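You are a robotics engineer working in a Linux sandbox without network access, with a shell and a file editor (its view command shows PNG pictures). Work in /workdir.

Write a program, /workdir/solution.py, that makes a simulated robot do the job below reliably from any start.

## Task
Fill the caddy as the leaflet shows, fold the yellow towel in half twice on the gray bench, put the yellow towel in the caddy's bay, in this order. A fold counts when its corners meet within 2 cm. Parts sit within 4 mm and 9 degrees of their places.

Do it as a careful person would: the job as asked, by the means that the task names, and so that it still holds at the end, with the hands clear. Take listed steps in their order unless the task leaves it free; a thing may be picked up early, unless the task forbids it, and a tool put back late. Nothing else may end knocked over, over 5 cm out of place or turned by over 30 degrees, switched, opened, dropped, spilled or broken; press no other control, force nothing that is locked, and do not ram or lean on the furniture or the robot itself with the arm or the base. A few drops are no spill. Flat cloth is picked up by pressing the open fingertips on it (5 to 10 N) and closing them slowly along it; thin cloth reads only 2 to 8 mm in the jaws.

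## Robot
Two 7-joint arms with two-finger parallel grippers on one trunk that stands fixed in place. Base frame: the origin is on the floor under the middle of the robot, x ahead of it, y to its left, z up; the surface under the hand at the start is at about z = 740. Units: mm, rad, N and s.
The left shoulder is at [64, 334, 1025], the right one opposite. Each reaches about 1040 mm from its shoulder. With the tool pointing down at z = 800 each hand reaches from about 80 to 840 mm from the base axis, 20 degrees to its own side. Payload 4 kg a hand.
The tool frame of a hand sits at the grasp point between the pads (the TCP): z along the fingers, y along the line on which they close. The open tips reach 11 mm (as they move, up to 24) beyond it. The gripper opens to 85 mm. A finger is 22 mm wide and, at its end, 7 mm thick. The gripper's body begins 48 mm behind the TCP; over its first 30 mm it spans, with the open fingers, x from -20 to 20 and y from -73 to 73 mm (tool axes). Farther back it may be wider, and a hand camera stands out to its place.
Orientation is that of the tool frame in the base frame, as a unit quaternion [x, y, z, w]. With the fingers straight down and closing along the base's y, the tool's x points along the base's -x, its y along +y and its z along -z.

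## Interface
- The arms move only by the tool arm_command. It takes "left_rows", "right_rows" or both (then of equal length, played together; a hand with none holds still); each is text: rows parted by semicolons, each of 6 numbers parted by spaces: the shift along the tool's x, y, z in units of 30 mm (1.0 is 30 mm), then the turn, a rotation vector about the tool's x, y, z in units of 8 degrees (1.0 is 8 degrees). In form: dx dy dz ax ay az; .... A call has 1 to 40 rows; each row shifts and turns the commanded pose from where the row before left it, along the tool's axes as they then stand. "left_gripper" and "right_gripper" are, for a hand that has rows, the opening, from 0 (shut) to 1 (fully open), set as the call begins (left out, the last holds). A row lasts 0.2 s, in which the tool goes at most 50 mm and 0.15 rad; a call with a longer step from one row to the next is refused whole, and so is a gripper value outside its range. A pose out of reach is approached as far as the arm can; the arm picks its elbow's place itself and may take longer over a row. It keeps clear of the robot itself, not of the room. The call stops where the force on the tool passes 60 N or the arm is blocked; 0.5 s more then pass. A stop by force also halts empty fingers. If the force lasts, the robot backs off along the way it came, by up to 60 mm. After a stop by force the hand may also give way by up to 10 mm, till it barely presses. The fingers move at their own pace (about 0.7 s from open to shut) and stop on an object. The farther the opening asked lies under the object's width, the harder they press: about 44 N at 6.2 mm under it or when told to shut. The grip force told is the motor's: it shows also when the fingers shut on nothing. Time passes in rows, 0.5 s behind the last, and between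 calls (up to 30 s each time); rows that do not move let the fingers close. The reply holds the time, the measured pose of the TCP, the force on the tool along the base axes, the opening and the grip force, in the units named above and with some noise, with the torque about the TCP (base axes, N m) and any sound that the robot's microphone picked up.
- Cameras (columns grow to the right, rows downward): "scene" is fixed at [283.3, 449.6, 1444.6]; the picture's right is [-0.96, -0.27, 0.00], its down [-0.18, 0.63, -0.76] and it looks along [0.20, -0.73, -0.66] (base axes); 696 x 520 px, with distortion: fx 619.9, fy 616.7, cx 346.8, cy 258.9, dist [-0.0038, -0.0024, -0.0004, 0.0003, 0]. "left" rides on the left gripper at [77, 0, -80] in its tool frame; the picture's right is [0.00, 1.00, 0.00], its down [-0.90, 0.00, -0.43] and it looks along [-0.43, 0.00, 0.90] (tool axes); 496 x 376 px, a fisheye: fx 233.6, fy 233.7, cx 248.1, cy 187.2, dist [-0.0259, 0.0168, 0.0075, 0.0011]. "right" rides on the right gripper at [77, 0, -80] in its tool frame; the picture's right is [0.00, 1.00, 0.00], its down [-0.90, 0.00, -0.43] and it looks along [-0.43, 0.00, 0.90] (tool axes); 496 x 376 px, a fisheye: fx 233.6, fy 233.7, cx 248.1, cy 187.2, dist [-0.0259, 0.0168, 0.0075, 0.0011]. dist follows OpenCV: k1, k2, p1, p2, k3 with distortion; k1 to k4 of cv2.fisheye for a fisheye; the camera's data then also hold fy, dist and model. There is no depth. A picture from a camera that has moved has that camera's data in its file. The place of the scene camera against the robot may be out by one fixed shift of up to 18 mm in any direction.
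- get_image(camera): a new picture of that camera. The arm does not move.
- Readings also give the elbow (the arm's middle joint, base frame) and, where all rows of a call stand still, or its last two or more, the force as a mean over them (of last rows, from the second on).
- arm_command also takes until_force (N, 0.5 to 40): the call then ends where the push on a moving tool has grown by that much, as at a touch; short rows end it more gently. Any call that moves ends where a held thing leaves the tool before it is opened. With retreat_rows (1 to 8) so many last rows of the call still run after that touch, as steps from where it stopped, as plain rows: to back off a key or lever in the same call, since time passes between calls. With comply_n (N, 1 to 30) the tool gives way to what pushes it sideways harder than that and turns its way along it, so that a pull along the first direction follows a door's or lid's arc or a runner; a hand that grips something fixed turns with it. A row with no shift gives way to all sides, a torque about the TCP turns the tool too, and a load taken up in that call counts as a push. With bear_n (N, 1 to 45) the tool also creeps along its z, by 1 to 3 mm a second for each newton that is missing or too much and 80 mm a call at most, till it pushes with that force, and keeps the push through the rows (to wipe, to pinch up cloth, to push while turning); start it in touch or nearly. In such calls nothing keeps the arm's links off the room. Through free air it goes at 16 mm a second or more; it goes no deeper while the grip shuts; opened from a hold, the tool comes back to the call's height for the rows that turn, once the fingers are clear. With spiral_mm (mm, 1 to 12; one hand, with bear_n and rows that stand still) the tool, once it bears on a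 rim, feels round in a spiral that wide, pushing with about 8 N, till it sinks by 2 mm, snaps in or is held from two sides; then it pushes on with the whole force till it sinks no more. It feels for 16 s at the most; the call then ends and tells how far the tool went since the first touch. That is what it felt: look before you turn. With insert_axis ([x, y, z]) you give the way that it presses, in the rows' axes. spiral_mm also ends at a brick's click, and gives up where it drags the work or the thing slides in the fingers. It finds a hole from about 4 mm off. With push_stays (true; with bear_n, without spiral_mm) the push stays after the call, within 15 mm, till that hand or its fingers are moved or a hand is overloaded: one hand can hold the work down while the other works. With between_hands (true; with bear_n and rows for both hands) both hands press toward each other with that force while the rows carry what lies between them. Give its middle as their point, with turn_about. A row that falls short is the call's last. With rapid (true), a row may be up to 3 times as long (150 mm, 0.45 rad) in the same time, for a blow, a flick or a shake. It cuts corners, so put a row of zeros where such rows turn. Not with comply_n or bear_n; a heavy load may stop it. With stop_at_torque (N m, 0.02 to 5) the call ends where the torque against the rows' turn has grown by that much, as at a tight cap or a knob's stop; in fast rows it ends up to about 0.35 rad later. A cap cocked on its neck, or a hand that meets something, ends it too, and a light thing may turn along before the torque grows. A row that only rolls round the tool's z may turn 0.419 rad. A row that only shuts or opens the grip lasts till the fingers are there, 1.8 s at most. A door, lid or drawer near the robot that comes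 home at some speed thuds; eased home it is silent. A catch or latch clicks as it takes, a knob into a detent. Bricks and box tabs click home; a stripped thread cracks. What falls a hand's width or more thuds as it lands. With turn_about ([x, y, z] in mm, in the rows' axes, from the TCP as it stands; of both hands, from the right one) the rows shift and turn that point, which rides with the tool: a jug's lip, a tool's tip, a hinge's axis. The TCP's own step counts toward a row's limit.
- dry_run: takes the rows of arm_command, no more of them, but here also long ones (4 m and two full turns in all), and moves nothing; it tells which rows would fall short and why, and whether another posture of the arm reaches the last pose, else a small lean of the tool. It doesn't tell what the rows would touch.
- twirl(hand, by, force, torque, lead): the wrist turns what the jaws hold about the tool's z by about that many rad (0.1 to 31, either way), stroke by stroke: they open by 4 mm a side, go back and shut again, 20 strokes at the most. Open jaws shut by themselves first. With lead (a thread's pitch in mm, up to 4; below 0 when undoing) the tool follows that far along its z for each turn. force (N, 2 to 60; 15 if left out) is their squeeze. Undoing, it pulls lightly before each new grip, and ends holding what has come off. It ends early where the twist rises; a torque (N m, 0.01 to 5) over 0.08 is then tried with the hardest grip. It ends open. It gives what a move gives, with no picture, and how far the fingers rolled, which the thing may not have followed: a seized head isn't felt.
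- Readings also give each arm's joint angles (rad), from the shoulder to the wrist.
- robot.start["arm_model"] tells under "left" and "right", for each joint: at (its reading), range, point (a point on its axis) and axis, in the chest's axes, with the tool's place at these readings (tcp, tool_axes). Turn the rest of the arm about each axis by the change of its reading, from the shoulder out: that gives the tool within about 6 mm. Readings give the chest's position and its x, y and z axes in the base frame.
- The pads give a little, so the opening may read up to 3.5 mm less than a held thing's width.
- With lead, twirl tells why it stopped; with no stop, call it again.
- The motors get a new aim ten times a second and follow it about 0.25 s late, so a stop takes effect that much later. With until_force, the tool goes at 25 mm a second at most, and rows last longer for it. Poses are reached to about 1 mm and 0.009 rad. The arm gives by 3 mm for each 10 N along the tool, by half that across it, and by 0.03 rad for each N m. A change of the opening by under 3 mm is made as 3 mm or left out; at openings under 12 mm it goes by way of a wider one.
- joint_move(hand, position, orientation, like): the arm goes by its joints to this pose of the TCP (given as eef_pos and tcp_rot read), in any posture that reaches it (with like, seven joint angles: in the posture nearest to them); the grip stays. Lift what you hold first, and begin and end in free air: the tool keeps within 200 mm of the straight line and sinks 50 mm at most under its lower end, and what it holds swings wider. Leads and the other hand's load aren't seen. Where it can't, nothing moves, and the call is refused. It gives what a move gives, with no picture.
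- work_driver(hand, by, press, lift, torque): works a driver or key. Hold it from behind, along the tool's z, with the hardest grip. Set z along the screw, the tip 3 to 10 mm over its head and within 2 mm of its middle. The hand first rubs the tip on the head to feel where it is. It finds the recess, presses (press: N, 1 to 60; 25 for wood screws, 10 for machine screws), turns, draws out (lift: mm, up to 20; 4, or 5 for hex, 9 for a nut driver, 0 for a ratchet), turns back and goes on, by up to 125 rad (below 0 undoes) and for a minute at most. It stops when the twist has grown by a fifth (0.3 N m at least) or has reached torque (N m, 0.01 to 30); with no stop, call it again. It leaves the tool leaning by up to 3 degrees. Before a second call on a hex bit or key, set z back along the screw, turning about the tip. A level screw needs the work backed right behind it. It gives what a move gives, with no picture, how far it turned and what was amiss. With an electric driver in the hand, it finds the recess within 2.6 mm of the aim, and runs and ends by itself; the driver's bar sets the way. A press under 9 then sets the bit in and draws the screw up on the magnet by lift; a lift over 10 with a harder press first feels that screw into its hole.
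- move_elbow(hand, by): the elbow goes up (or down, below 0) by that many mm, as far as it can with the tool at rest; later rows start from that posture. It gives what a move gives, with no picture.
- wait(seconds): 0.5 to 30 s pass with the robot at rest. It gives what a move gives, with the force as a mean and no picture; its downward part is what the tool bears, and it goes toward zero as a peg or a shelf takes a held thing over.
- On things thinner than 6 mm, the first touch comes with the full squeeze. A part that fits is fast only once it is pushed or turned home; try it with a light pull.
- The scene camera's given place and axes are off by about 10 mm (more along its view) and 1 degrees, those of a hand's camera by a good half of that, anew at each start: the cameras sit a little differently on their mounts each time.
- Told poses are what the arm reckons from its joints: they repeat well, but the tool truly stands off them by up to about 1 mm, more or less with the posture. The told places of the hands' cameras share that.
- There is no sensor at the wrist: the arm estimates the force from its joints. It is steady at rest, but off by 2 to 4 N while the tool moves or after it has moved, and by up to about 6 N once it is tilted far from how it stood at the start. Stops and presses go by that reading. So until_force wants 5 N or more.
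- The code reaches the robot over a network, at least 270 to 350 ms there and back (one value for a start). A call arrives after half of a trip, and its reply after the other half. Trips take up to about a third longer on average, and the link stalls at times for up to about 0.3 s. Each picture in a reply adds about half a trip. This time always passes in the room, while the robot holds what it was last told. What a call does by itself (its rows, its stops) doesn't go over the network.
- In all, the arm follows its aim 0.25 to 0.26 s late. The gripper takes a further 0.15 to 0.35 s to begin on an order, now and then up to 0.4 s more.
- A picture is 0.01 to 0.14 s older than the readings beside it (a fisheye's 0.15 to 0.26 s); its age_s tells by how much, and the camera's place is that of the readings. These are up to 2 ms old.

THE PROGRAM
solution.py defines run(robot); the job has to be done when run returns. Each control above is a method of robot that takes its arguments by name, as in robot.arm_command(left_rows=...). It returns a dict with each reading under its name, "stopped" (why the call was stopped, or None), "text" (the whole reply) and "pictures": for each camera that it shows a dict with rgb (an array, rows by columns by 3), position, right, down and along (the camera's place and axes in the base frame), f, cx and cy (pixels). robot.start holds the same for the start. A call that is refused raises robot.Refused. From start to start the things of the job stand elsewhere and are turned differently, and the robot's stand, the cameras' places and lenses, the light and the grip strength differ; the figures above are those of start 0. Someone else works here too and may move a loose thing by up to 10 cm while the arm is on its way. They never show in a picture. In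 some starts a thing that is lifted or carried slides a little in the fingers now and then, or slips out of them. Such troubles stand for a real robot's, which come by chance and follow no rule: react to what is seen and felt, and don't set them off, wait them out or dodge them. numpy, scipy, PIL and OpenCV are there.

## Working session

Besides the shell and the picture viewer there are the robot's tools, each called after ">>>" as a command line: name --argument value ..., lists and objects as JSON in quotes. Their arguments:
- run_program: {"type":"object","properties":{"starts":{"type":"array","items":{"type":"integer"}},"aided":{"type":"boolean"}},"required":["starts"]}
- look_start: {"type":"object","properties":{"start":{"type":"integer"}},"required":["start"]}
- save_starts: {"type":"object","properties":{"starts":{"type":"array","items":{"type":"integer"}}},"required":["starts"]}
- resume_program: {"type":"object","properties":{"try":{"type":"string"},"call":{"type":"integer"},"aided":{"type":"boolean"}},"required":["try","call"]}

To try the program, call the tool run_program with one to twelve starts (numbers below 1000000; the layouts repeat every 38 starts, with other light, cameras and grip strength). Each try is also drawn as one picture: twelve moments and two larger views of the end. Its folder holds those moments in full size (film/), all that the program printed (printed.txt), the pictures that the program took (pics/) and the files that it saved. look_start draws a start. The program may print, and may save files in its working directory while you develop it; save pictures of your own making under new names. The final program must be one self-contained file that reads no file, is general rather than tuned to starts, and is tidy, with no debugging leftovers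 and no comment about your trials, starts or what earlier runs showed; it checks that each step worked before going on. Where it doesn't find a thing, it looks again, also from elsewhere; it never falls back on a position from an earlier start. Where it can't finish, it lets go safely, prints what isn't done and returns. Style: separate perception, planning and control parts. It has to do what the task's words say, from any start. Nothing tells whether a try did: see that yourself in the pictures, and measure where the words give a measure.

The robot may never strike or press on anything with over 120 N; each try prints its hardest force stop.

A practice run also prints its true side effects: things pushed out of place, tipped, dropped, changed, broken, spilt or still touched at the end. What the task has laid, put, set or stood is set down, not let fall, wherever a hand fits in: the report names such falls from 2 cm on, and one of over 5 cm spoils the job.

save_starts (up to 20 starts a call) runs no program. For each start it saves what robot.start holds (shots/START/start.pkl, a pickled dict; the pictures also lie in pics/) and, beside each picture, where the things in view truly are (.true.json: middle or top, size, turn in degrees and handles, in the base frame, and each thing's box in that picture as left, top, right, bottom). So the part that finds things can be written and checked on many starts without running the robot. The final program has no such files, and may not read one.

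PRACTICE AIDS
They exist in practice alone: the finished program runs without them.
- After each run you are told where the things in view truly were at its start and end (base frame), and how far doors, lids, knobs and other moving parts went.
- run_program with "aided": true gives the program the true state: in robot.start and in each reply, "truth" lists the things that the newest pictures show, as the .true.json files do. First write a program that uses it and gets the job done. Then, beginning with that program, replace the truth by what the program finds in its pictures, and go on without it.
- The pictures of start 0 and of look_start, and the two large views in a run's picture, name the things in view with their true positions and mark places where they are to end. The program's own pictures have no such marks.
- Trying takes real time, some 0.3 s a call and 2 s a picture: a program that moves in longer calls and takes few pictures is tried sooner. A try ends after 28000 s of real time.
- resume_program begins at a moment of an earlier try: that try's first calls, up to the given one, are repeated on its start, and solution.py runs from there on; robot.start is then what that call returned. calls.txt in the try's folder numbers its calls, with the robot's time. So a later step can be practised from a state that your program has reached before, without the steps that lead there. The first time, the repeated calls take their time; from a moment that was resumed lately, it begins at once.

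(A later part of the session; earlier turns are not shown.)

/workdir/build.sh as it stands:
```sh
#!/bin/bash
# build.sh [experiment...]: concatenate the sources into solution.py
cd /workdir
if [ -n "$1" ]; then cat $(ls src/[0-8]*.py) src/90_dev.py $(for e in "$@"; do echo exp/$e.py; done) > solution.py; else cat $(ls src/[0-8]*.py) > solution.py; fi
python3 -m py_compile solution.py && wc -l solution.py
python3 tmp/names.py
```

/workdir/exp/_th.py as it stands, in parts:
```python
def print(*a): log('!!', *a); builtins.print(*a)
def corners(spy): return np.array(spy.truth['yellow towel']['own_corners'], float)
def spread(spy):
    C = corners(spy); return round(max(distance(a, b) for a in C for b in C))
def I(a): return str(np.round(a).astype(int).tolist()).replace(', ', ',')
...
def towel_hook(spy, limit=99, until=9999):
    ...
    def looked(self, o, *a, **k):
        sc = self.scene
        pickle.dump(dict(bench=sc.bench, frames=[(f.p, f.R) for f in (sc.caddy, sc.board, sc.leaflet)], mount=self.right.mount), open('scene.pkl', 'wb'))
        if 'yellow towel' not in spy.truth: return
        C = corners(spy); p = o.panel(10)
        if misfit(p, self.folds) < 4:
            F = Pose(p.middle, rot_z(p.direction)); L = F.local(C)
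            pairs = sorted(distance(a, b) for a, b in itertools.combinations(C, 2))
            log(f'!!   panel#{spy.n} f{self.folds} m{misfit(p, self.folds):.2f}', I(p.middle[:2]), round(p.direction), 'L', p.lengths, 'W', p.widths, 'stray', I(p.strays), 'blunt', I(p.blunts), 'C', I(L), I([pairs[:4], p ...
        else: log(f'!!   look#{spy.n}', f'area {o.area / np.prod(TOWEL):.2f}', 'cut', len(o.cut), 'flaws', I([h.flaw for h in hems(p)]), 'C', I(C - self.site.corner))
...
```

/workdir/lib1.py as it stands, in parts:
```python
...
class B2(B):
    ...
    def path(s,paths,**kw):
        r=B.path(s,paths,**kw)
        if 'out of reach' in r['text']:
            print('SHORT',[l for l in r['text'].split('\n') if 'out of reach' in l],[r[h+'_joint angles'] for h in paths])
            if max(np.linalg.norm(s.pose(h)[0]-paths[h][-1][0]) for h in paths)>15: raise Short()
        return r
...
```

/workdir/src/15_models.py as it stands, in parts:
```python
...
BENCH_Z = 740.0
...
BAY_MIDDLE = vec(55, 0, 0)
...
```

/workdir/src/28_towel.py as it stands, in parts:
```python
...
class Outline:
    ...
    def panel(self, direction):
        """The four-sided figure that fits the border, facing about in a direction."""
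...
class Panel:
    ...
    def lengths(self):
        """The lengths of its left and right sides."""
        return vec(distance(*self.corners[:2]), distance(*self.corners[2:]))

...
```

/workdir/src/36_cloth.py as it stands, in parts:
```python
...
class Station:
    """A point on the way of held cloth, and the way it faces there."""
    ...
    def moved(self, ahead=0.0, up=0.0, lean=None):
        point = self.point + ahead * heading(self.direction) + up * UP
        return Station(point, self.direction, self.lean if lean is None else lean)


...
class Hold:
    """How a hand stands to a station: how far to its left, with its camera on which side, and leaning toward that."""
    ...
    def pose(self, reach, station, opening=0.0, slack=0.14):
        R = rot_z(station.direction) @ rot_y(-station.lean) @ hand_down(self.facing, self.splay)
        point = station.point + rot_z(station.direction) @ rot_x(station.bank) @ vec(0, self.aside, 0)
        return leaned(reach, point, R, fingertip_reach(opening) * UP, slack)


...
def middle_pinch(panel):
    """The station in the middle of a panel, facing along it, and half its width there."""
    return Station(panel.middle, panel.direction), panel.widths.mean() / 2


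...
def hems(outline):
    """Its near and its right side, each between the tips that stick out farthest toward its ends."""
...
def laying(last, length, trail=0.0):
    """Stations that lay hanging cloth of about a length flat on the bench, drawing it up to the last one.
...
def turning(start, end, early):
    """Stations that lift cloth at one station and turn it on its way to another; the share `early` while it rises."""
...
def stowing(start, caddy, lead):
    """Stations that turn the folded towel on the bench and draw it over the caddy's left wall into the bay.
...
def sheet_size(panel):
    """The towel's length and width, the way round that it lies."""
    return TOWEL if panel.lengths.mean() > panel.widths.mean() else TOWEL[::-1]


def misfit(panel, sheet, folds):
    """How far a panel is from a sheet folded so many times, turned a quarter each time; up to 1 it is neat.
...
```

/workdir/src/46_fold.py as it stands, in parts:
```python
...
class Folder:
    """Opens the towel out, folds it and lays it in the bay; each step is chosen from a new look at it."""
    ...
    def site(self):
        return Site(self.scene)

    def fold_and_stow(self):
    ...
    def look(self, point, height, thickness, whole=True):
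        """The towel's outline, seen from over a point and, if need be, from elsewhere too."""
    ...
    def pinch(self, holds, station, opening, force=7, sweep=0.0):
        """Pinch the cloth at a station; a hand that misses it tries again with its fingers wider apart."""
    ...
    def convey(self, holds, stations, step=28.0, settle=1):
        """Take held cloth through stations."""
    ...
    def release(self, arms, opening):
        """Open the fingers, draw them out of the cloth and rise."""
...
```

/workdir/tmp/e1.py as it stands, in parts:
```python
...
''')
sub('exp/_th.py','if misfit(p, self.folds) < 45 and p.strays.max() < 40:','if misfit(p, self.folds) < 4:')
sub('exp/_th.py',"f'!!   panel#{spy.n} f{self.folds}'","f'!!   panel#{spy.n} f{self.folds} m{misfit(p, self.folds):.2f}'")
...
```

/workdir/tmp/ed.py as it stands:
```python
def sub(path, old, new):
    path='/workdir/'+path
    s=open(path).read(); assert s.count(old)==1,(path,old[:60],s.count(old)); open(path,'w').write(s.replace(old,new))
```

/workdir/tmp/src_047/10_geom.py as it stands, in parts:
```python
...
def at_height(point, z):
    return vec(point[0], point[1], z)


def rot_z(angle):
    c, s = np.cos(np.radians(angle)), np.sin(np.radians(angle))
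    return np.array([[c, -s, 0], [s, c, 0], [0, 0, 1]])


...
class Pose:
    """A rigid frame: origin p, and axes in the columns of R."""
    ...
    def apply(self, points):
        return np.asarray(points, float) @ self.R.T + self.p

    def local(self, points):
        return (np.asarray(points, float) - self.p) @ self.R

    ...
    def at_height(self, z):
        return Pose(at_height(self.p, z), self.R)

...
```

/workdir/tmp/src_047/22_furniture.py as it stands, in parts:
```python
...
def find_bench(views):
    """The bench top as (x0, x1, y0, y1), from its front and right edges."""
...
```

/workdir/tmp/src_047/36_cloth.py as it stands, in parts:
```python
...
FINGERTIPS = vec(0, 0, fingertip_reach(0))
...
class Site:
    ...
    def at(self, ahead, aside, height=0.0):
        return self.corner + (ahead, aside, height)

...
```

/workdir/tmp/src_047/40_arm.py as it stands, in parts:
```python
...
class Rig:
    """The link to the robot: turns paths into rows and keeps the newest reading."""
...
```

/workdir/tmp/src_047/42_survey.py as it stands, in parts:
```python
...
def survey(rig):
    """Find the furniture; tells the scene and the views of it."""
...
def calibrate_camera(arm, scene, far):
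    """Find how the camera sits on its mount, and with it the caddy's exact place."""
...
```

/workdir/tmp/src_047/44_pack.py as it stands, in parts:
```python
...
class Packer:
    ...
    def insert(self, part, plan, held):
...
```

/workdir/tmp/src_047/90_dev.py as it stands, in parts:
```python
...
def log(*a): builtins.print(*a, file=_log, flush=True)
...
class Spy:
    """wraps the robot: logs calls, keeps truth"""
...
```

```bash
cd /workdir && cp -r src tmp/src_048 && python3 - <<'E'
import sys; sys.path.insert(0,'tmp')
from ed import sub
sub('exp/_th.py', """        if misfit(p, self.folds) < 4:
""", """        m = misfit(p, self.sheet if self.folds else sheet_size(p), self.folds)
        if m < 4:
""")
sub('exp/_th.py', "m{misfit(p, self.folds):.2f}'", "m{m:.2f}'")
sub('exp/_th.py', "hems(p)", "hems(o)")
E
cat > exp/lab2.py <<'E'
def run(robot):
    spy = Spy(robot); rig = Rig(spy)
    variants = list({21: (70, 85, 55), 10: (85, 55, 70), 20: (55, 70, 85), 33: (85, 70, 55)}[START % 38])
    def rel(self, tag, direction, pic=False):
        mid = (self.left.pose.apply(FINGERTIPS) + self.right.pose.apply(FINGERTIPS)) / 2
        log(f'!!     {tag}#{spy.n} w{self.left.width}/{self.right.width}', I(Pose(at_height(mid, BENCH_Z), rot_z(direction)).local(corners(spy))))
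        if pic: self.left.look()
    def lay_doubled(self, holds, start, last, length):
        two = self.folds == 1
        stations = laying(last, length, 25)
        self.folds, self.layings = self.folds + 1, 0
        rel(self, 'pinched', start.direction, two)
        self.convey(holds, turning(start, stations[0], 0) + stations[:6]); rel(self, 'hang', last.direction, two)
        self.convey(holds, stations[6:]); rel(self, 'laid', last.direction)
        if two:
            last = last.moved(50, -4)
            self.convey(holds, [last]); rel(self, 'dragged', last.direction, True)
        self.place = at_height(last.moved(-length / 2).point, BENCH_Z)
        self.release(list(holds), 16); rel(self, 'released', last.direction, two)
    Folder.lay_doubled = lay_doubled
    def fold_strip(self, panel):
        start, half = middle_pinch(panel)
        holds = {self.left: Hold(half - 16, 90), self.right: Hold(9 - half, -90, -8)}
        op = variants.pop(0); log('!!   variant', op)
        self.pinch(holds, start.moved(-4), op, 10)
        self.lay_doubled(holds, start, Station(self.site.at(185, 115, 12), 0, -30), panel.lengths.mean() / 2 - 30 + (70 - op) / 2)
    Folder.fold_strip = fold_strip
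    def stow(self, panel):
        holds, half = {self.right: Hold(0, 90)}, panel.lengths.mean() / 2
        start = Station(panel.middle, panel.direction).moved(half + 4 - 31)
        self.pinch(holds, start, 62, 10, -29)
        self.place = self.scene.caddy.apply(BAY_MIDDLE)
        self.convey(holds, stowing(start.moved(-29), self.scene.caddy, half - 44), 13)
        self.release([self.right], 62)
    Folder.stow = stow
    def is_neat(self, panel, folds):
        m = misfit(panel, self.sheet if folds else sheet_size(panel), folds)
        if self.folds == 2: return folds == 2 and m < 3 and (len(variants) < 2 or spy.last['time'] > 480)
        return m < (1.0, 1.8)[folds]
    Folder.is_neat = is_neat
    towel_hook(spy, 30, 760)
    try:
        scene, views = survey(rig); folder = Folder(rig, scene)
        calibrate_camera(rig.right, scene, views); scene.bench = find_bench(views); log('> mount', rig.right.mount.round(2).tolist())
        folder.fold_and_stow(); print('DONE', spread(spy), I(scene.caddy.local(corners(spy))))
    except (Trouble, Enough) as t: print('FAILED', t)
E
./build.sh _th lab2; cat tmp/mock.py | head -80; cat lg.sh
```

```text
2890 solution.py
TWICE run
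import sys; sys.path.insert(0,'/workdir')
from dev import *
def segd(a,b,c,d):
    s=np.linspace(0,1,12)[:,None]; return np.linalg.norm((a+(b-a)*s)[:,None]-(c+(d-c)*s)[None],axis=2).min()
def links(reach,pose):
    w=pose.p-reach.hand*pose.R[:,2]; t=w-reach.shoulder; d=min(np.linalg.norm(t),734.9); al=unit(t)
    rise=np.arccos((reach.upper**2+d*d-reach.fore**2)/(2*reach.upper*d)); e=reach.shoulder+reach.upper*(np.cos(rise)*al+np.sin(rise)*unit(UP-al*al[2]))
    return [(reach.shoulder,e,55),(e,w,50),(w,pose.backed(110).p,46),(pose.backed(110).p,pose.p,20),(pose.apply(vec(40,0,-105)),pose.apply(vec(80,0,-105)),22)]
class Fake(Outline):
    def __init__(s,corners):
        c=np.array(corners); b=np.vstack([np.linspace(p,q,int(distance(p,q)/1.5),endpoint=False) for p,q in zip(c,np.roll(c,-1,0))])
        Outline.__init__(s,b,[])
        assert s.area>0
def rect(c,d,l,w): return Fake([c+rot_z(d)@vec(a*l/2,b*w/2,0) for a,b in ((1,1),(-1,1),(-1,-1),(1,-1))])
class MRig(Rig):
    def __init__(s,st):
        class R: pass
        R.start=st; s.robot=R; s.reading=dict(st); s.left,s.right=Arm(s,'left'),Arm(s,'right'); s.tag=''; s.stats={}
        for a in (s.left,s.right): s.put(a,PARKED[a.side],a.reach.posture([PARKED[a.side]])[0][0]); s.reading[a.side+'_finger_force']=40; s.reading[a.side+'_width']=3
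    def put(s,a,p,q):
        s.reading.update({a.side+'_eef_pos':p.p,a.side+'_tcp_rot':Rotation.from_matrix(p.R).as_quat(),a.side+'_joint angles':q,a.side+'_elbow':[0,0,2000]}); a.aim=p
    def play(s,paths,opening=None,settle=1,**o):
        st=s.stats.setdefault(s.tag,[9,999,0,0]); n=len(next(iter(paths.values()))); st[3]+=0.2*(n+settle)+1
        if o.get('until_force')==6: n=max(1,n//3)
        for k in range(n):
            for a,path in paths.items():
                sl,q=a.reach.follow([path[k]],a.joints); old=st[0]; st[0]=min(st[0],sl); s.put(a,path[k],q)
                if sl<0<=old: print('  SLACK',s.tag,sys._getframe(2).f_code.co_name,sys._getframe(3).f_code.co_name,a.side,k,n,path[k].p,path[k].R[:,2],round(path[k].yaw),q)
                if 'bear_n' in o: st[2]=max(st[2],np.degrees(np.arccos(-path[k].R[2,2])))
            oc=st[1]
            if k%2==0: st[1]=min(st[1],min(segd(a,b,c,d)-r-r2 for a,b,r in links(s.left.reach,s.left.aim) for c,d,r2 in links(s.right.reach,s.right.aim)))
            if st[1]<10<=oc: print('  CLEAR',s.tag,sys._getframe(2).f_code.co_name,k,n,s.left.aim.p,s.left.aim.R[:,2],s.right.aim.p,s.right.aim.R[:,2])
Arm.look=lambda s:None
def regroup(s,goal,onward=None): print('REGROUP',s.side,s.rig.tag); s.rig.put(s,goal,s.reach.posture([goal])[0][0])
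Arm.regroup=regroup
Q=[]
LL=[]
import dev; dev.hanging_tip=lambda v,top,b: top-vec(20,10,LL.pop()); dev.find_towel=lambda *a: Q.pop(0)()
def sim(i,swap=False):
    rig=MRig(pickle.load(open(f'shots/{i}/start.pkl','rb'))); be=bench_true(i); C=caddy_true(i)
    if i==21: be=(395,1175,-810,570)
    if i==24: be=(245,1025,-910,470)
    sc=Scene(be,C,Pose([500,-700,740]),Pose([be[0]+570,be[2]+690,740])); F=Folder(rig,sc); S=F.site
    A,B=TOWEL[::-1] if not swap else TOWEL
    tw=at_height(truth0(i)['yellow towel']['centre'],740)
    rig.tag='fetch'; Q[:]=[lambda:rect(tw,30,150,150)]; F.fetch()
    for tag,shape in (('openR',[S.at(330,60),S.at(240,210),S.at(110,200),S.at(170,70)]),('openL',[S.at(330,160),S.at(240,410),S.at(110,200),S.at(170,170)])):
        rig.tag=tag; F.rest(F.left); Q[:]=[lambda:Fake([S.at(290,390),S.at(80,180),S.at(290,0)])]; LL[:]=[380,100,100,300,100,100]
        F.open_out(Fake(shape))
    for k in range(3):
        rig.tag='relay'+'NRF'[k]; Q[:]=[lambda:0]*9; Q[0]=lambda:rect(F.place,0,A,B); F.rest(F.left); o=F.look(F.place,400,3); F.lay_anew(list(hems(o.panel(0)))[k])
    for tag,d,l,w in (('fold1',0,A,B),('fold2',28,B,A/2),('stow',0,B/2,A/2),('end',-90,B/2,A/2)):
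        rig.tag=tag; Q[0]=lambda:rect(F.place,d,l,w); F.advance()
    print(i,S.corner[:2].round(),' '.join(f'{k} {v[0]:.2f}/{v[1]:.0f}/{v[2]:.0f}' for k,v in rig.stats.items()), [round(v[3]) for v in rig.stats.values()] if i==3 else '')
for f in [0]:
    dev.watch_caddy=lambda *a:0
    for i in eval(sys.argv[1]): sim(i,len(sys.argv)>2)
#!/bin/bash
# lg.sh RUN [pattern]: summary lines of a run's log
d=$(ls -d /workdir/runs/$1* | head -${3:-9}); for r in $d; do echo "== ${r##*/}"; grep -- "${2:-^!!}" $r/log.txt | cut -c1-200; done
```

```bash
cd /workdir && cat dev.py | head -30 && sed -i "s/for k in range(3):/for k in range(2):/; s/list(hems(o.panel(0)))\[k\]/list(hems(o))[k]/" tmp/mock.py && time python3 tmp/mock.py 21,10,20,33,3
```

```text
import glob,pickle,json,sys,os
_src=''.join(open(f).read() for f in sorted(glob.glob('/workdir/src/[0-8]*.py')))
exec(compile(_src,'src','exec'))
np.set_printoptions(precision=1,suppress=True,linewidth=170)
def loadpic(path):
    d=json.load(open(path[:-4]+'.json')); d['rgb']=cv2.imread(path)[:,:,::-1].copy(); return d
def pics(run,cam=''):
    fs=sorted(glob.glob(f'/workdir/runs/{run}/pics/*{cam}.png'),key=lambda x:int(x.split('/')[-1].split('_')[0]))
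    return [f for f in fs if not f.split('/')[-1].startswith('000')]
def views(run,cam='',mount=np.zeros(6)):
    out=[]
    rs=[r for r in recs(run) if cam in r['camera']]
    for f,r in zip(pics(run,cam)[-len(rs):],rs):
        h=r['camera']; g=r['reading']; v=View(loadpic(f),mount,Pose(g[h+'_eef_pos'],Rotation.from_quat(g[h+'_tcp_rot']).as_matrix()),g[h+'_width']); v.truth={t['name']:t for t in r['truth'] or []}; v.n=r['n']; v.side=h; out.append(v)
    return out
def u8(a): return np.clip(a,0,255).astype(np.uint8)
def recs(run): return pickle.load(open(f'/workdir/runs/{run}/rec.pkl','rb'))
def truth0(i):
    T={}
    for c in ('scene','left','right'):
        for t in json.load(open(f'/workdir/shots/{i%38}/pics/000_{c}.true.json'))['things']: T[t['name']]=t
    return T
def plane(v,P,x0,x1,y0,y1,res,z=0):
    X,Y=np.meshgrid(np.arange(x1,x0,-res),np.arange(y1,y0,-res),indexing='ij')
    m=v.project(P.apply(np.stack([X,Y,0*X+z],-1))).astype(np.float32)
    return u8(cv2.remap(v.rgb,m[...,0],m[...,1],cv2.INTER_CUBIC))
def show(ims,cols,scale=1,labels=None,path='/workdir/tmp/m.png'):
    h=max(i.shape[0] for i in ims); w=max(i.shape[1] for i in ims); rows=-(-len(ims)//cols)
    M=np.zeros((rows*h,cols*w,3),np.uint8)
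    for k,i in enumerate(ims):Traceback (most recent call last):
  File "/workdir/tmp/mock.py", line 57, in <module>
    for i in eval(sys.argv[1]): sim(i,len(sys.argv)>2)
                                ~~~^^^^^^^^^^^^^^^^^^^
  File "/workdir/tmp/mock.py", line 49, in sim
    F.open_out(Fake(shape))
    ~~~~~~~~~~^^^^^^^^^^^^^
  File "src", line 2491, in open_out
  File "src", line 2510, in take_opposite_corners
  File "src", line 2534, in catch_lowest
  File "/workdir/tmp/mock.py", line 38, in <lambda>
    import dev; dev.hanging_tip=lambda v,top,b: top-vec(20,10,LL.pop()); dev.find_towel=lambda *a: Q.pop(0)()
                                                              ~~~~~~^^
IndexError: pop from empty list

real	0m2.144s
user	0m2.135s
sys	0m0.181s
```

```bash
cd /workdir && sed -i "s/        F.open_out(Fake(shape))/        F.openings=0; F.open_out(Fake(shape))/" tmp/mock.py && time python3 tmp/mock.py 21,10,20,33,3
```

```text
21 [395.  68.] fetch 0.15/185/0 openR 0.06/77/4 openL 0.06/77/4 relayN 0.07/145/2 relayR 0.02/54/10 fold1 0.09/57/0 fold2 0.04/48/8 stow 0.07/113/3 end 0.76/529/0 
10 [395. -28.] fetch 0.14/193/0 openR 0.07/88/2 openL 0.07/88/2 relayN 0.07/145/2 relayR 0.00/21/2 fold1 0.11/87/0 fold2 0.15/45/8 stow 0.25/109/0 end 0.86/542/0 
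20 [280. -70.] fetch 0.15/180/0 openR 0.18/118/2 openL 0.18/118/2 relayN 0.11/145/2 relayR 0.17/59/2 fold1 0.17/126/0 fold2 0.22/45/8 stow 0.43/97/0 end 0.77/550/0 
33 [280. -70.] fetch 0.15/180/0 openR 0.18/118/2 openL 0.18/118/2 relayN 0.11/145/2 relayR 0.17/59/2 fold1 0.17/126/0 fold2 0.22/45/8 stow 0.43/97/0 end 0.74/550/0 
3 [345.  83.] fetch 0.14/189/0 openR 0.04/65/2 openL 0.04/65/2 relayN 0.06/145/2 relayR 0.01/51/4 fold1 0.08/68/0 fold2 0.14/46/8 stow 0.14/112/0 end 0.94/534/0 [30, 139, 144, 34, 39, 35, 33, 34, 4]
real	0m14.080s
user	0m13.392s
sys	0m0.876s
```

>>> run_program --starts '[21,10,20,33]' --aided true

```text
start 21: the program ran to its end; ended at 795 s after 309 calls; force stops 0; side effects: none; picture: runs/048_start21/film.png
truly, at the start (base frame, mm): green caddy middle [605.0, -115.0, 755.0], turned -77.0 degrees; bamboo rib middle [693.0, -430.0, 776.0], turned -90.0 degrees; blue rib middle [736.0, -430.0, 776.0], turned -90.0 degrees; red rib middle [650.0, -430.0, 776.0], turned -90.0 degrees; slip jar middle [862.0, -429.0, 765.0], turned 119.0 degrees; texture roller middle [502.0, -296.0, 773.0], turned -137.0 degrees; round stamp middle [661.0, -352.0, 775.0], turned 56.0 degrees; square stamp middle [520.0, -491.0, 775.0], turned -45.0 degrees; slip brush middle [460.0, -390.0, 819.0], turned -90.0 degrees; yellow towel middle [662.0, 122.0, 759.0], its own corners [[611.0, 113.0, 741.0], [595.0, 196.0, 766.0], [720.0, 105.0, 741.0], [671.0, 22.0, 741.0]], 22% lying open; caddy's bay top [659.0, -102.0, 746.0], turned -77.0 degrees; drying board middle [595.0, -430.0, 754.0], turned -90.0 degrees
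truly, at the end (base frame, mm): green caddy middle [605.0, -115.0, 755.0], turned -77.0 degrees; bamboo rib middle [693.0, -430.0, 776.0], turned -90.0 degrees; blue rib middle [736.0, -430.0, 776.0], turned -90.0 degrees; red rib middle [650.0, -430.0, 776.0], turned -90.0 degrees; slip jar middle [862.0, -429.0, 765.0], turned 119.0 degrees; texture roller middle [502.0, -296.0, 773.0], turned -137.0 degrees; round stamp middle [661.0, -352.0, 775.0], turned 56.0 degrees; square stamp middle [520.0, -491.0, 775.0], turned -45.0 degrees; slip brush middle [460.0, -390.0, 819.0], turned -90.0 degrees; yellow towel middle [624.0, 194.0, 742.0], its own corners [[487.0, 25.0, 741.0], [767.0, 56.0, 741.0], [742.0, 357.0, 757.0], [475.0, 340.0, 743.0]], 95% lying open; gray bench top [785.0, -120.0, 740.0], turned -90.0 degrees; caddy's bay top [659.0, -102.0, 746.0], turned -77.0 degrees
towel: it slipped from the fingers
FAILED

start 10: the program ran to its end; ended at 655 s after 278 calls; force stops 0; side effects: none; picture: runs/048_start10/film.png
truly, at the start (base frame, mm): green caddy middle [598.0, -179.0, 755.0], turned -90.0 degrees; bamboo rib middle [707.0, -460.0, 776.0], turned -87.0 degrees; blue rib middle [750.0, -458.0, 776.0], turned -87.0 degrees; red rib middle [664.0, -462.0, 776.0], turned -87.0 degrees; slip jar middle [664.0, -537.0, 774.0], turned 100.0 degrees; texture roller middle [820.0, -611.0, 773.0], turned 91.0 degrees; round stamp middle [452.0, -606.0, 766.0], turned -83.0 degrees; square stamp middle [543.0, -453.0, 775.0], turned -13.0 degrees; slip brush middle [472.0, -431.0, 819.0], turned -87.0 degrees; yellow towel middle [616.0, -7.0, 759.0], its own corners [[577.0, -4.0, 741.0], [530.0, 60.0, 760.0],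 [678.0, -10.0, 741.0], [668.0, -92.0, 790.0]], 22% lying open; gray bench top [785.0, -170.0, 740.0], turned -90.0 degrees; caddy's bay top [653.0, -178.0, 746.0], turned -90.0 degrees; drying board middle [609.0, -465.0, 754.0], turned -87.0 degrees
truly, at the end (base frame, mm): green caddy middle [598.0, -179.0, 755.0], turned -90.0 degrees; bamboo rib middle [707.0, -460.0, 776.0], turned -87.0 degrees; blue rib middle [750.0, -458.0, 776.0], turned -87.0 degrees; red rib middle [664.0, -462.0, 776.0], turned -87.0 degrees; slip jar middle [664.0, -537.0, 774.0], turned 100.0 degrees; round stamp middle [452.0, -606.0, 766.0], turned -83.0 degrees; square stamp middle [543.0, -453.0, 775.0], turned -13.0 degrees; slip brush middle [472.0, -431.0, 819.0], turned -87.0 degrees; yellow towel middle [656.0, -175.0, 753.0], its own corners [[729.0, -124.0, 751.0], [735.0, -99.0, 756.0], [733.0, -101.0, 761.0], [726.0, -127.0, 751.0]], 25% lying open; gray bench top [785.0, -170.0, 740.0], turned -90.0 degrees; caddy's bay top [653.0, -179.0, 746.0], turned -90.0 degrees; drying board middle [609.0, -465.0, 754.0], turned -87.0 degrees; throwing kit leaflet middle [942.0, -151.0, 873.0], turned -81.0 degrees
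DONE 30 [[132,53,11],[138,78,16],[136,76,21],[129,50,11]]

start 20: the program ran to its end; ended at 776 s after 356 calls; force stops 0; side effects: none; picture: runs/048_start20/film.png
truly, at the start (base frame, mm): green caddy middle [454.0, -315.0, 755.0], turned -78.0 degrees; bamboo rib middle [493.0, -580.0, 776.0], turned -90.0 degrees; blue rib middle [536.0, -580.0, 776.0], turned -90.0 degrees; red rib middle [450.0, -580.0, 776.0], turned -90.0 degrees; slip jar middle [343.0, -708.0, 765.0], turned -147.0 degrees; texture roller middle [453.0, -701.0, 750.0], turned 0.0 degrees; round stamp middle [603.0, -609.0, 766.0], turned 127.0 degrees; square stamp middle [457.0, -757.0, 766.0], turned 46.0 degrees; slip brush middle [260.0, -540.0, 819.0], turned -90.0 degrees; yellow towel middle [486.0, -85.0, 759.0], its own corners [[446.0, -88.0, 741.0], [412.0, -11.0, 768.0], [545.0, -75.0, 741.0], [538.0, -183.0, 741.0]], 22% lying open; gray bench top [585.0, -270.0, 740.0], turned -90.0 degrees; caddy's bay top [507.0, -304.0, 746.0], turned -78.0 degrees; drying board middle [395.0, -580.0, 754.0], turned -90.0 degrees; throwing kit leaflet middle [781.0, -279.0, 873.0], turned -86.0 degrees
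truly, at the end (base frame, mm): green caddy middle [454.0, -315.0, 755.0], turned -78.0 degrees; bamboo rib middle [493.0, -580.0, 776.0], turned -90.0 degrees; blue rib middle [536.0, -580.0, 776.0], turned -90.0 degrees; red rib middle [450.0, -580.0, 776.0], turned -90.0 degrees; slip jar middle [343.0, -708.0, 765.0], turned -147.0 degrees; texture roller middle [453.0, -701.0, 750.0], turned 0.0 degrees; round stamp middle [603.0, -609.0, 766.0], turned 127.0 degrees; square stamp middle [457.0, -757.0, 766.0], turned 46.0 degrees; slip brush middle [260.0, -540.0, 819.0], turned -90.0 degrees; yellow towel middle [517.0, 92.0, 746.0], its own corners [[626.0, 216.0, 741.0], [611.0, -66.0, 741.0], [313.0, 36.0, 745.0], [544.0, 131.0, 741.0]], 61% lying open; gray bench top [585.0, -270.0, 740.0], turned -90.0 degrees; caddy's bay top [507.0, -304.0, 746.0], turned -78.0 degrees
towel: no two opposite corners were found
towel: no two opposite corners were found
FAILED

start 33: the program ran to its end; ended at 734 s after 308 calls; force stops 0; side effects: none; picture: runs/048_start33/film.png
truly, at the start (base frame, mm): green caddy middle [446.0, -288.0, 755.0], turned -92.0 degrees; bamboo rib middle [531.0, -563.0, 776.0], turned -95.0 degrees; blue rib middle [574.0, -567.0, 776.0], turned -95.0 degrees; red rib middle [488.0, -560.0, 776.0], turned -95.0 degrees; slip jar middle [708.0, -552.0, 765.0], turned -155.0 degrees; texture roller middle [276.0, -681.0, 773.0], turned 58.0 degrees; round stamp middle [356.0, -475.0, 775.0], turned 78.0 degrees; square stamp middle [406.0, -720.0, 766.0], turned -104.0 degrees; slip brush middle [302.0, -504.0, 819.0], turned -95.0 degrees; yellow towel middle [525.0, -101.0, 759.0], its own corners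 [[495.0, -112.0, 741.0], [432.0, -60.0, 763.0], [569.0, -59.0, 747.0], [577.0, -185.0, 767.0]], 23% lying open; gray bench top [635.0, -270.0, 740.0], turned -90.0 degrees; caddy's bay top [501.0, -290.0, 746.0], turned -92.0 degrees; drying board middle [433.0, -555.0, 754.0], turned -95.0 degrees
truly, at the end (base frame, mm): green caddy middle [446.0, -288.0, 755.0], turned -92.0 degrees; bamboo rib middle [531.0, -563.0, 776.0], turned -95.0 degrees; blue rib middle [574.0, -567.0, 776.0], turned -95.0 degrees; red rib middle [488.0, -560.0, 776.0], turned -95.0 degrees; slip jar middle [708.0, -552.0, 765.0], turned -155.0 degrees; texture roller middle [276.0, -681.0, 773.0], turned 58.0 degrees; round stamp middle [356.0, -475.0, 775.0], turned 78.0 degrees; slip brush middle [302.0, -504.0, 819.0], turned -95.0 degrees; yellow towel middle [495.0, -289.0, 754.0], its own corners [[530.0, -192.0, 760.0], [557.0, -217.0, 748.0], [570.0, -235.0, 756.0], [560.0, -227.0, 753.0]], 25% lying open; gray bench top [635.0, -270.0, 740.0], turned -90.0 degrees; caddy's bay top [501.0, -290.0, 746.0], turned -92.0 degrees; drying board middle [433.0, -555.0, 754.0], turned -95.0 degrees; throwing kit leaflet middle [814.0, -259.0, 873.0], turned -98.0 degrees
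DONE 59 [[82,97,20],[110,73,8],[123,55,16],[113,63,13]]
```

```bash
cd /workdir && ./lg.sh 048_start21; ./lg.sh 048_start10
```

```text
== 048_start21
!!   look#20 area 0.20 cut 0 flaws [182,211] C [[217,44,1],[201,127,26],[326,36,1],[277,-47,1]]
!! STEP open_out #20 t46.0
!!   pinch r w8.0 at[213,115] corner 26
!!   tip [-30,27,-348] true [-28,39,-372]
!!   caught l w2.1 L349 corner3 [19,0,19] z [1154,1386,1123,1028]
!!   tip [3,-72,-306] true [-4,-78,-328]
!!   caught r w2.1 L311 corner1 [22,0,-1] z [1155,1069,1226,1376]
!!   look#56 area 0.52 cut 54 flaws [222,30] C [[109,160,1],[308,2,8],[137,244,1],[289,407,18]]
!!   pinch r w1.8 at[131,169] corner 17
!!   look#69 area 0.69 cut 0 flaws [85,13] C [[355,14,32],[86,77,1],[205,204,1],[364,318,1]]
!! STEP lay_anew #69 t165.2
!!   pinch l w2.4 at[104,90] corner 10 r w1.0 at[362,27] corner 33
!!   panel#85 f0 m0.69 [601,229] 7 L [314.1 310.1] W [293.7 293.9] stray [2,2,2,7] blunt [0,1,3,2] C [[159,-149,1],[156,144,11],[-156,143,10],[-158,-148,4]] [291,293,312,317]
!! STEP fold_sheet #85 t215.0
!!   pinch l w2.4 at[189,293] corner 127 r w2.4 at[221,28] corner 139
!!     pinched#91 w2.4/2.4 [[143,-153,1],[148,141,12],[-127,147,8],[-138,-146,4]]
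!!     hang#92 w2.4/2.4 [[10,-158,32],[11,136,23],[-29,152,56],[-1,-138,35]]
!!     laid#93 w2.4/2.4 [[-139,-159,9],[-158,136,1],[-125,152,13],[-143,-140,7]]
!!     released#95 w16.4/15.7 [[-151,-157,9],[-169,138,1],[-136,154,13],[-155,-137,7]]
!!   panel#98 f1 m2.12 [588,199] 30 L [313.1 294. ] W [170.7 151.8] stray [17,2,4,18] blunt [21,2,2,2] C [[-157,74,9],[139,85,1],[153,51,13],[-137,78,7]] [20,38]
!! STEP open_out #98 t253.8
!!   pinch r w2.1 at[45,115] corner 17
!!   tip [43,32,-354] true [47,38,-381]
!!   caught l w1.8 L358 corner1 [27,2,7] z [1153,1015,1126,1389]
!!   tip [2,-37,-303] true [-1,-39,-324]
!!   caught r w2.1 L304 corner3 [17,0,23] z [1174,1369,1181,1075]
!!   tip [1,70,-327] true [8,70,-349]
!!   caught l w1.8 L331 corner1 [22,2,32] z [1184,1045,1145,1379]
!!   look#145 area 0.50 cut 56 flaws [95,58] C [[109,183,5],[289,408,4],[118,227,12],[299,-3,1]]
!!   pinch r w1.8 at[139,235] corner 21
!!   panel#158 f0 m0.39 [614,226] 5 L [289.3 292.3] W [312.6 314.4] stray [4,2,3,3] blunt [3,2,3,4] C [[-143,155,6],[146,157,1],[145,-154,1],[-149,-159,1]] [289,295,311,314]
!! STEP fold_sheet #158 t401.2
!!   pinch l w2.4 at[206,300] corner 127 r w2.4 at[231,15] corner 127
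!!     pinched#166 w2.4/2.4 [[-127,151,6],[132,157,1],[126,-160,1],[-126,-163,1]]
!!     hang#167 w2.4/2.4 [[-30,160,41],[11,157,37],[7,-153,32],[-12,-154,38]]
!!     laid#168 w2.4/2.4 [[-132,158,9],[-126,159,4],[-130,-151,1],[-132,-158,2]]
!!     released#170 w16.4/16.4 [[-144,160,9],[-139,160,4],[-142,-149,1],[-144,-156,2]]
!!   panel#173 f1 m0.41 [596,193] 28 L [316.5 314.1] W [148.1 146.2] stray [4,4,4,2] blunt [4,4,3,0] C [[154,72,9],[155,67,4],[-155,67,1],[-161,70,2]] [7,7]
!! STEP fold_strip #173 t442.4
!!   variant 70
!!   pinch l w3.5 at[175,172] corner 122 r w3.8 at[230,69] corner 180
!!     pinched#179 w3.5/3.8 [[122,75,9],[130,69,6],[-121,74,1],[-125,76,3]]
!!     hang#181 w3.5/3.8 [[18,77,44],[9,57,26],[-11,74,46],[-16,77,49]]
!!     laid#183 w3.5/3.8 [[-115,79,1],[-141,58,3],[-125,74,4],[-125,77,5]]
!!     dragged#184 w3.8/3.8 [[-118,78,1],[-143,57,4],[-126,72,5],[-126,75,6]]
!!     released#187 w16.1/16.1 [[-128,80,2],[-153,59,3],[-136,75,5],[-137,77,6]]
!!   panel#193 f2 m1.17 [578,182] 1 L [169.  155.9] W [145.  149.3] stray [13,13,2,3] blunt [2,16,1,5] C [[-66,75,2],[-91,55,3],[-74,71,5],[-75,73,6]] [33]
!! STEP stow #193 t492.1
!!   pinch r w3.1 at[217,116] corner 124
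!!   panel#205 f2 m2.41 [654,-79] 14 L [156.8 143.3] W [168.7 158.6] stray [9,5,6,9] blunt [10,3,0,1] C [[75,74,14],[59,77,34],[71,58,13],[72,49,13]] [38]
!! STEP fetch #205 t523.4
!!   look#207 area 0.25 cut 0 flaws [142,165] C [[316,-59,14],[299,-60,34],[316,-76,13],[319,-84,13]]
!!   pinch r w2.8 at[225,-223] corner 149
!!   look#220 area 0.18 cut 0 flaws [140,188] C [[306,200,5],[264,176,1],[243,108,4],[246,110,4]]
!! STEP open_out #220 t565.4
!!   pinch r w0.7 at[251,25] corner 85
!! towel: it slipped from the fingers
!!   look#233 area 0.19 cut 0 flaws [261,209] C [[199,58,1],[255,21,1],[170,27,1],[178,33,1]]
!! STEP open_out #233 t595.2
!!   pinch r w3.8 at[169,32] corner 6
!!   tip [20,1,-273] true [22,-12,-300]
!!   caught l w1.8 L275 corner0 [17,-38,-15] z [1108,1098,1388,1342]
!!   tip [29,-29,-297] true [31,-22,-318]
!!   caught r w1.8 L300 corner2 [14,13,27] z [1358,1248,1082,1132]
!!   tip [-53,26,-303] true [-50,28,-332]
!!   caught l w2.4 L307 corner0 [32,-3,-8] z [1063,1143,1384,1223]
!!   look#278 area 0.53 cut 105 flaws [95,221] C [[289,414,44],[151,238,1],[272,-9,13],[146,157,1]]
!!   pinch r w1.0 at[150,274] corner 32
!!   look#291 area 0.56 cut 0 flaws [191,31] C [[353,240,11],[351,-2,2],[90,-9,1],[178,114,21]]
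!! STEP lay_anew #291 t737.5
!!   MISS#297 op38.0 l w0.0 lean2 r w4.9 lean15
!!   pinch l w2.1 at[106,9] corner 10 r w1.8 at[367,-5] corner 19
!!   panel#309 f0 m1.33 [623,195] 4 L [282.6 292.6] W [314.2 310.6] stray [5,2,11,10] blunt [8,3,2,15] C [[-149,-159,1],[133,-150,1],[132,152,17],[-136,156,3]] [268,282,302,315]
!! FAILED 
== 048_start10
!!   look#20 area 0.23 cut 0 flaws [181,184] C [[183,23,1],[136,87,20],[284,17,1],[274,-65,50]]
!! STEP fetch #20 t44.0
!!   look#22 area 0.21 cut 0 flaws [193,179] C [[183,23,1],[136,87,20],[284,17,1],[274,-65,50]]
!!   pinch r w4.4 at[163,64] corner 12
!!   look#33 area 0.33 cut 0 flaws [240,42] C [[298,138,6],[366,48,26],[184,171,17],[100,149,1]]
!! STEP open_out #33 t73.2
!!   pinch r w2.8 at[101,119] corner 35
!!   tip [-12,-22,-324] true [-9,-30,-346]
!!   caught l w2.1 L327 corner1 [16,0,31] z [1210,1055,1161,1427]
!!   tip [18,-56,-315] true [10,-74,-337]
!!   caught r w2.1 L319 corner3 [27,-4,35] z [1189,1378,1175,1051]
!!   look#68 area 0.49 cut 40 flaws [165,139] C [[155,188,2],[289,401,4],[102,220,1],[297,1,6]]
!!   MISS#73 op28.0 r w0.0 lean2
!!   pinch r w2.3 at[123,223] corner 14
!!   look#85 area 0.46 cut 0 flaws [208,28] C [[307,108,19],[329,293,1],[372,20,16],[100,74,2]]
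!! STEP open_out #85 t203.1
!!   pinch r w2.3 at[121,87] corner 6
!!   tip [5,63,-351] true [3,67,-367]
!!   caught l w1.6 L355 corner1 [18,0,-10] z [1166,1028,1151,1394]
!!   tip [-15,-30,-303] true [-35,-32,-328]
!!   caught r w2.1 L303 corner3 [33,1,-3] z [1182,1379,1173,1062]
!!   tip [-24,77,-297] true [-26,67,-318]
!!   caught l w2.1 L304 corner1 [17,0,10] z [1189,1082,1190,1366]
!!   look#130 area 0.50 cut 39 flaws [68,23] C [[135,170,4],[289,399,26],[117,186,1],[334,-6,6]]
!!   MISS#135 op28.0 r w0.0 lean2
!!   pinch r w3.2 at[136,193] corner 14
!!   look#147 area 0.45 cut 0 flaws [70,34] C [[395,11,6],[382,293,11],[375,4,16],[118,18,38]]
!! STEP open_out #147 t343.6
!!   pinch r w9.7 at[137,13] corner 37
!!   tip [3,29,-381] true [0,51,-393]
!!   caught l w1.6 L382 corner1 [13,3,-30] z [1098,1005,1178,1379]
!!   tip [-85,-5,-315] true [-89,-1,-341]
!!   caught r w2.1 L326 corner3 [27,5,5] z [1187,1391,1186,1054]
!!   tip [-3,71,-318] true [-3,68,-336]
!!   caught l w1.6 L322 corner1 [3,0,0] z [1147,1076,1223,1371]
!!   look#195 area 0.54 cut 44 flaws [268,52] C [[95,199,1],[290,390,37],[137,148,1],[322,-13,1]]
!!   MISS#200 op28.0 r w0.0 lean2
!!   pinch r w2.3 at[115,205] corner 12
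!!   panel#212 f0 m1.17 [617,114] 4 L [302.9 313.9] W [293.9 291.7] stray [3,3,3,8] blunt [1,5,4,3] C [[148,-146,17],[149,146,20],[-150,146,1],[-155,-146,2]] [291,292,299,303]
!! STEP lay_anew #212 t486.3
!!   pinch l w2.3 at[82,262] corner 13 r w2.3 at[97,0] corner 8
!!   panel#228 f0 m0.60 [592,130] 1 L [312.4 309.8] W [292.1 294.7] stray [2,2,2,4] blunt [2,2,2,1] C [[-158,-148,1],[-158,148,1],[152,143,14],[157,-143,9]] [286,296,310,315]
!! STEP fold_sheet #228 t529.2
!!   pinch l w2.3 at[193,289] corner 137 r w2.3 at[200,23] corner 138
!!     pinched#236 w2.3/2.3 [[-136,-147,1],[-138,148,1],[135,150,14],[141,-143,9]]
!!     hang#237 w2.3/2.3 [[1,-147,44],[-5,146,43],[8,145,42],[9,-143,35]]
!!     laid#238 w2.3/2.3 [[-140,-148,1],[-141,149,2],[-140,147,1],[-138,-147,1]]
!!     released#240 w16.3/16.3 [[-150,-145,1],[-151,151,2],[-150,149,1],[-147,-144,1]]
!!   panel#243 f1 m0.47 [590,98] 28 L [294.7 292.2] W [156. 158.] stray [3,4,1,2] blunt [2,5,1,2] C [[-148,76,1],[148,78,2],[147,76,1],[-146,73,1]] [2,4]
!! STEP fold_strip #243 t569.8
!!   variant 85
!!   pinch l w11.3 at[165,177] corner 107 r w4.8 at[225,64] corner 173
!!     pinched#252 w11.3/4.8 [[-108,76,1],[113,83,2],[112,82,1],[-107,72,1]]
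!!     hang#254 w10.8/4.4 [[-10,74,50],[4,72,26],[-13,72,26],[-5,69,51]]
!!     laid#256 w10.8/4.4 [[-105,74,11],[-107,76,9],[-120,69,18],[-102,68,8]]
!!     dragged#257 w10.8/4.4 [[-105,75,12],[-107,77,10],[-119,71,20],[-102,70,9]]
!!     released#260 w16.1/15.6 [[-114,79,11],[-118,81,10],[-132,74,17],[-113,73,9]]
!!   panel#266 f2 m1.49 [585,83] 2 L [160.4 140.2] W [160.9 154.9] stray [3,3,6,7] blunt [4,4,5,8] C [[-57,77,11],[-61,79,10],[-75,73,17],[-56,71,9]] [21]
!! STEP stow #266 t623.7
!!   pinch r w6.4 at[214,113] corner 101
!!   panel#278 f2 m1.60 [654,-166] -4 L [158.5 161.4] W [152.2 133.7] stray [2,7,5,3] blunt [1,3,1,2] C [[72,47,11],[76,73,16],[74,71,21],[69,44,11]] [30]
!! DONE 30 [[132,53,11],[138,78,16],[136,76,21],[129,50,11]]
```

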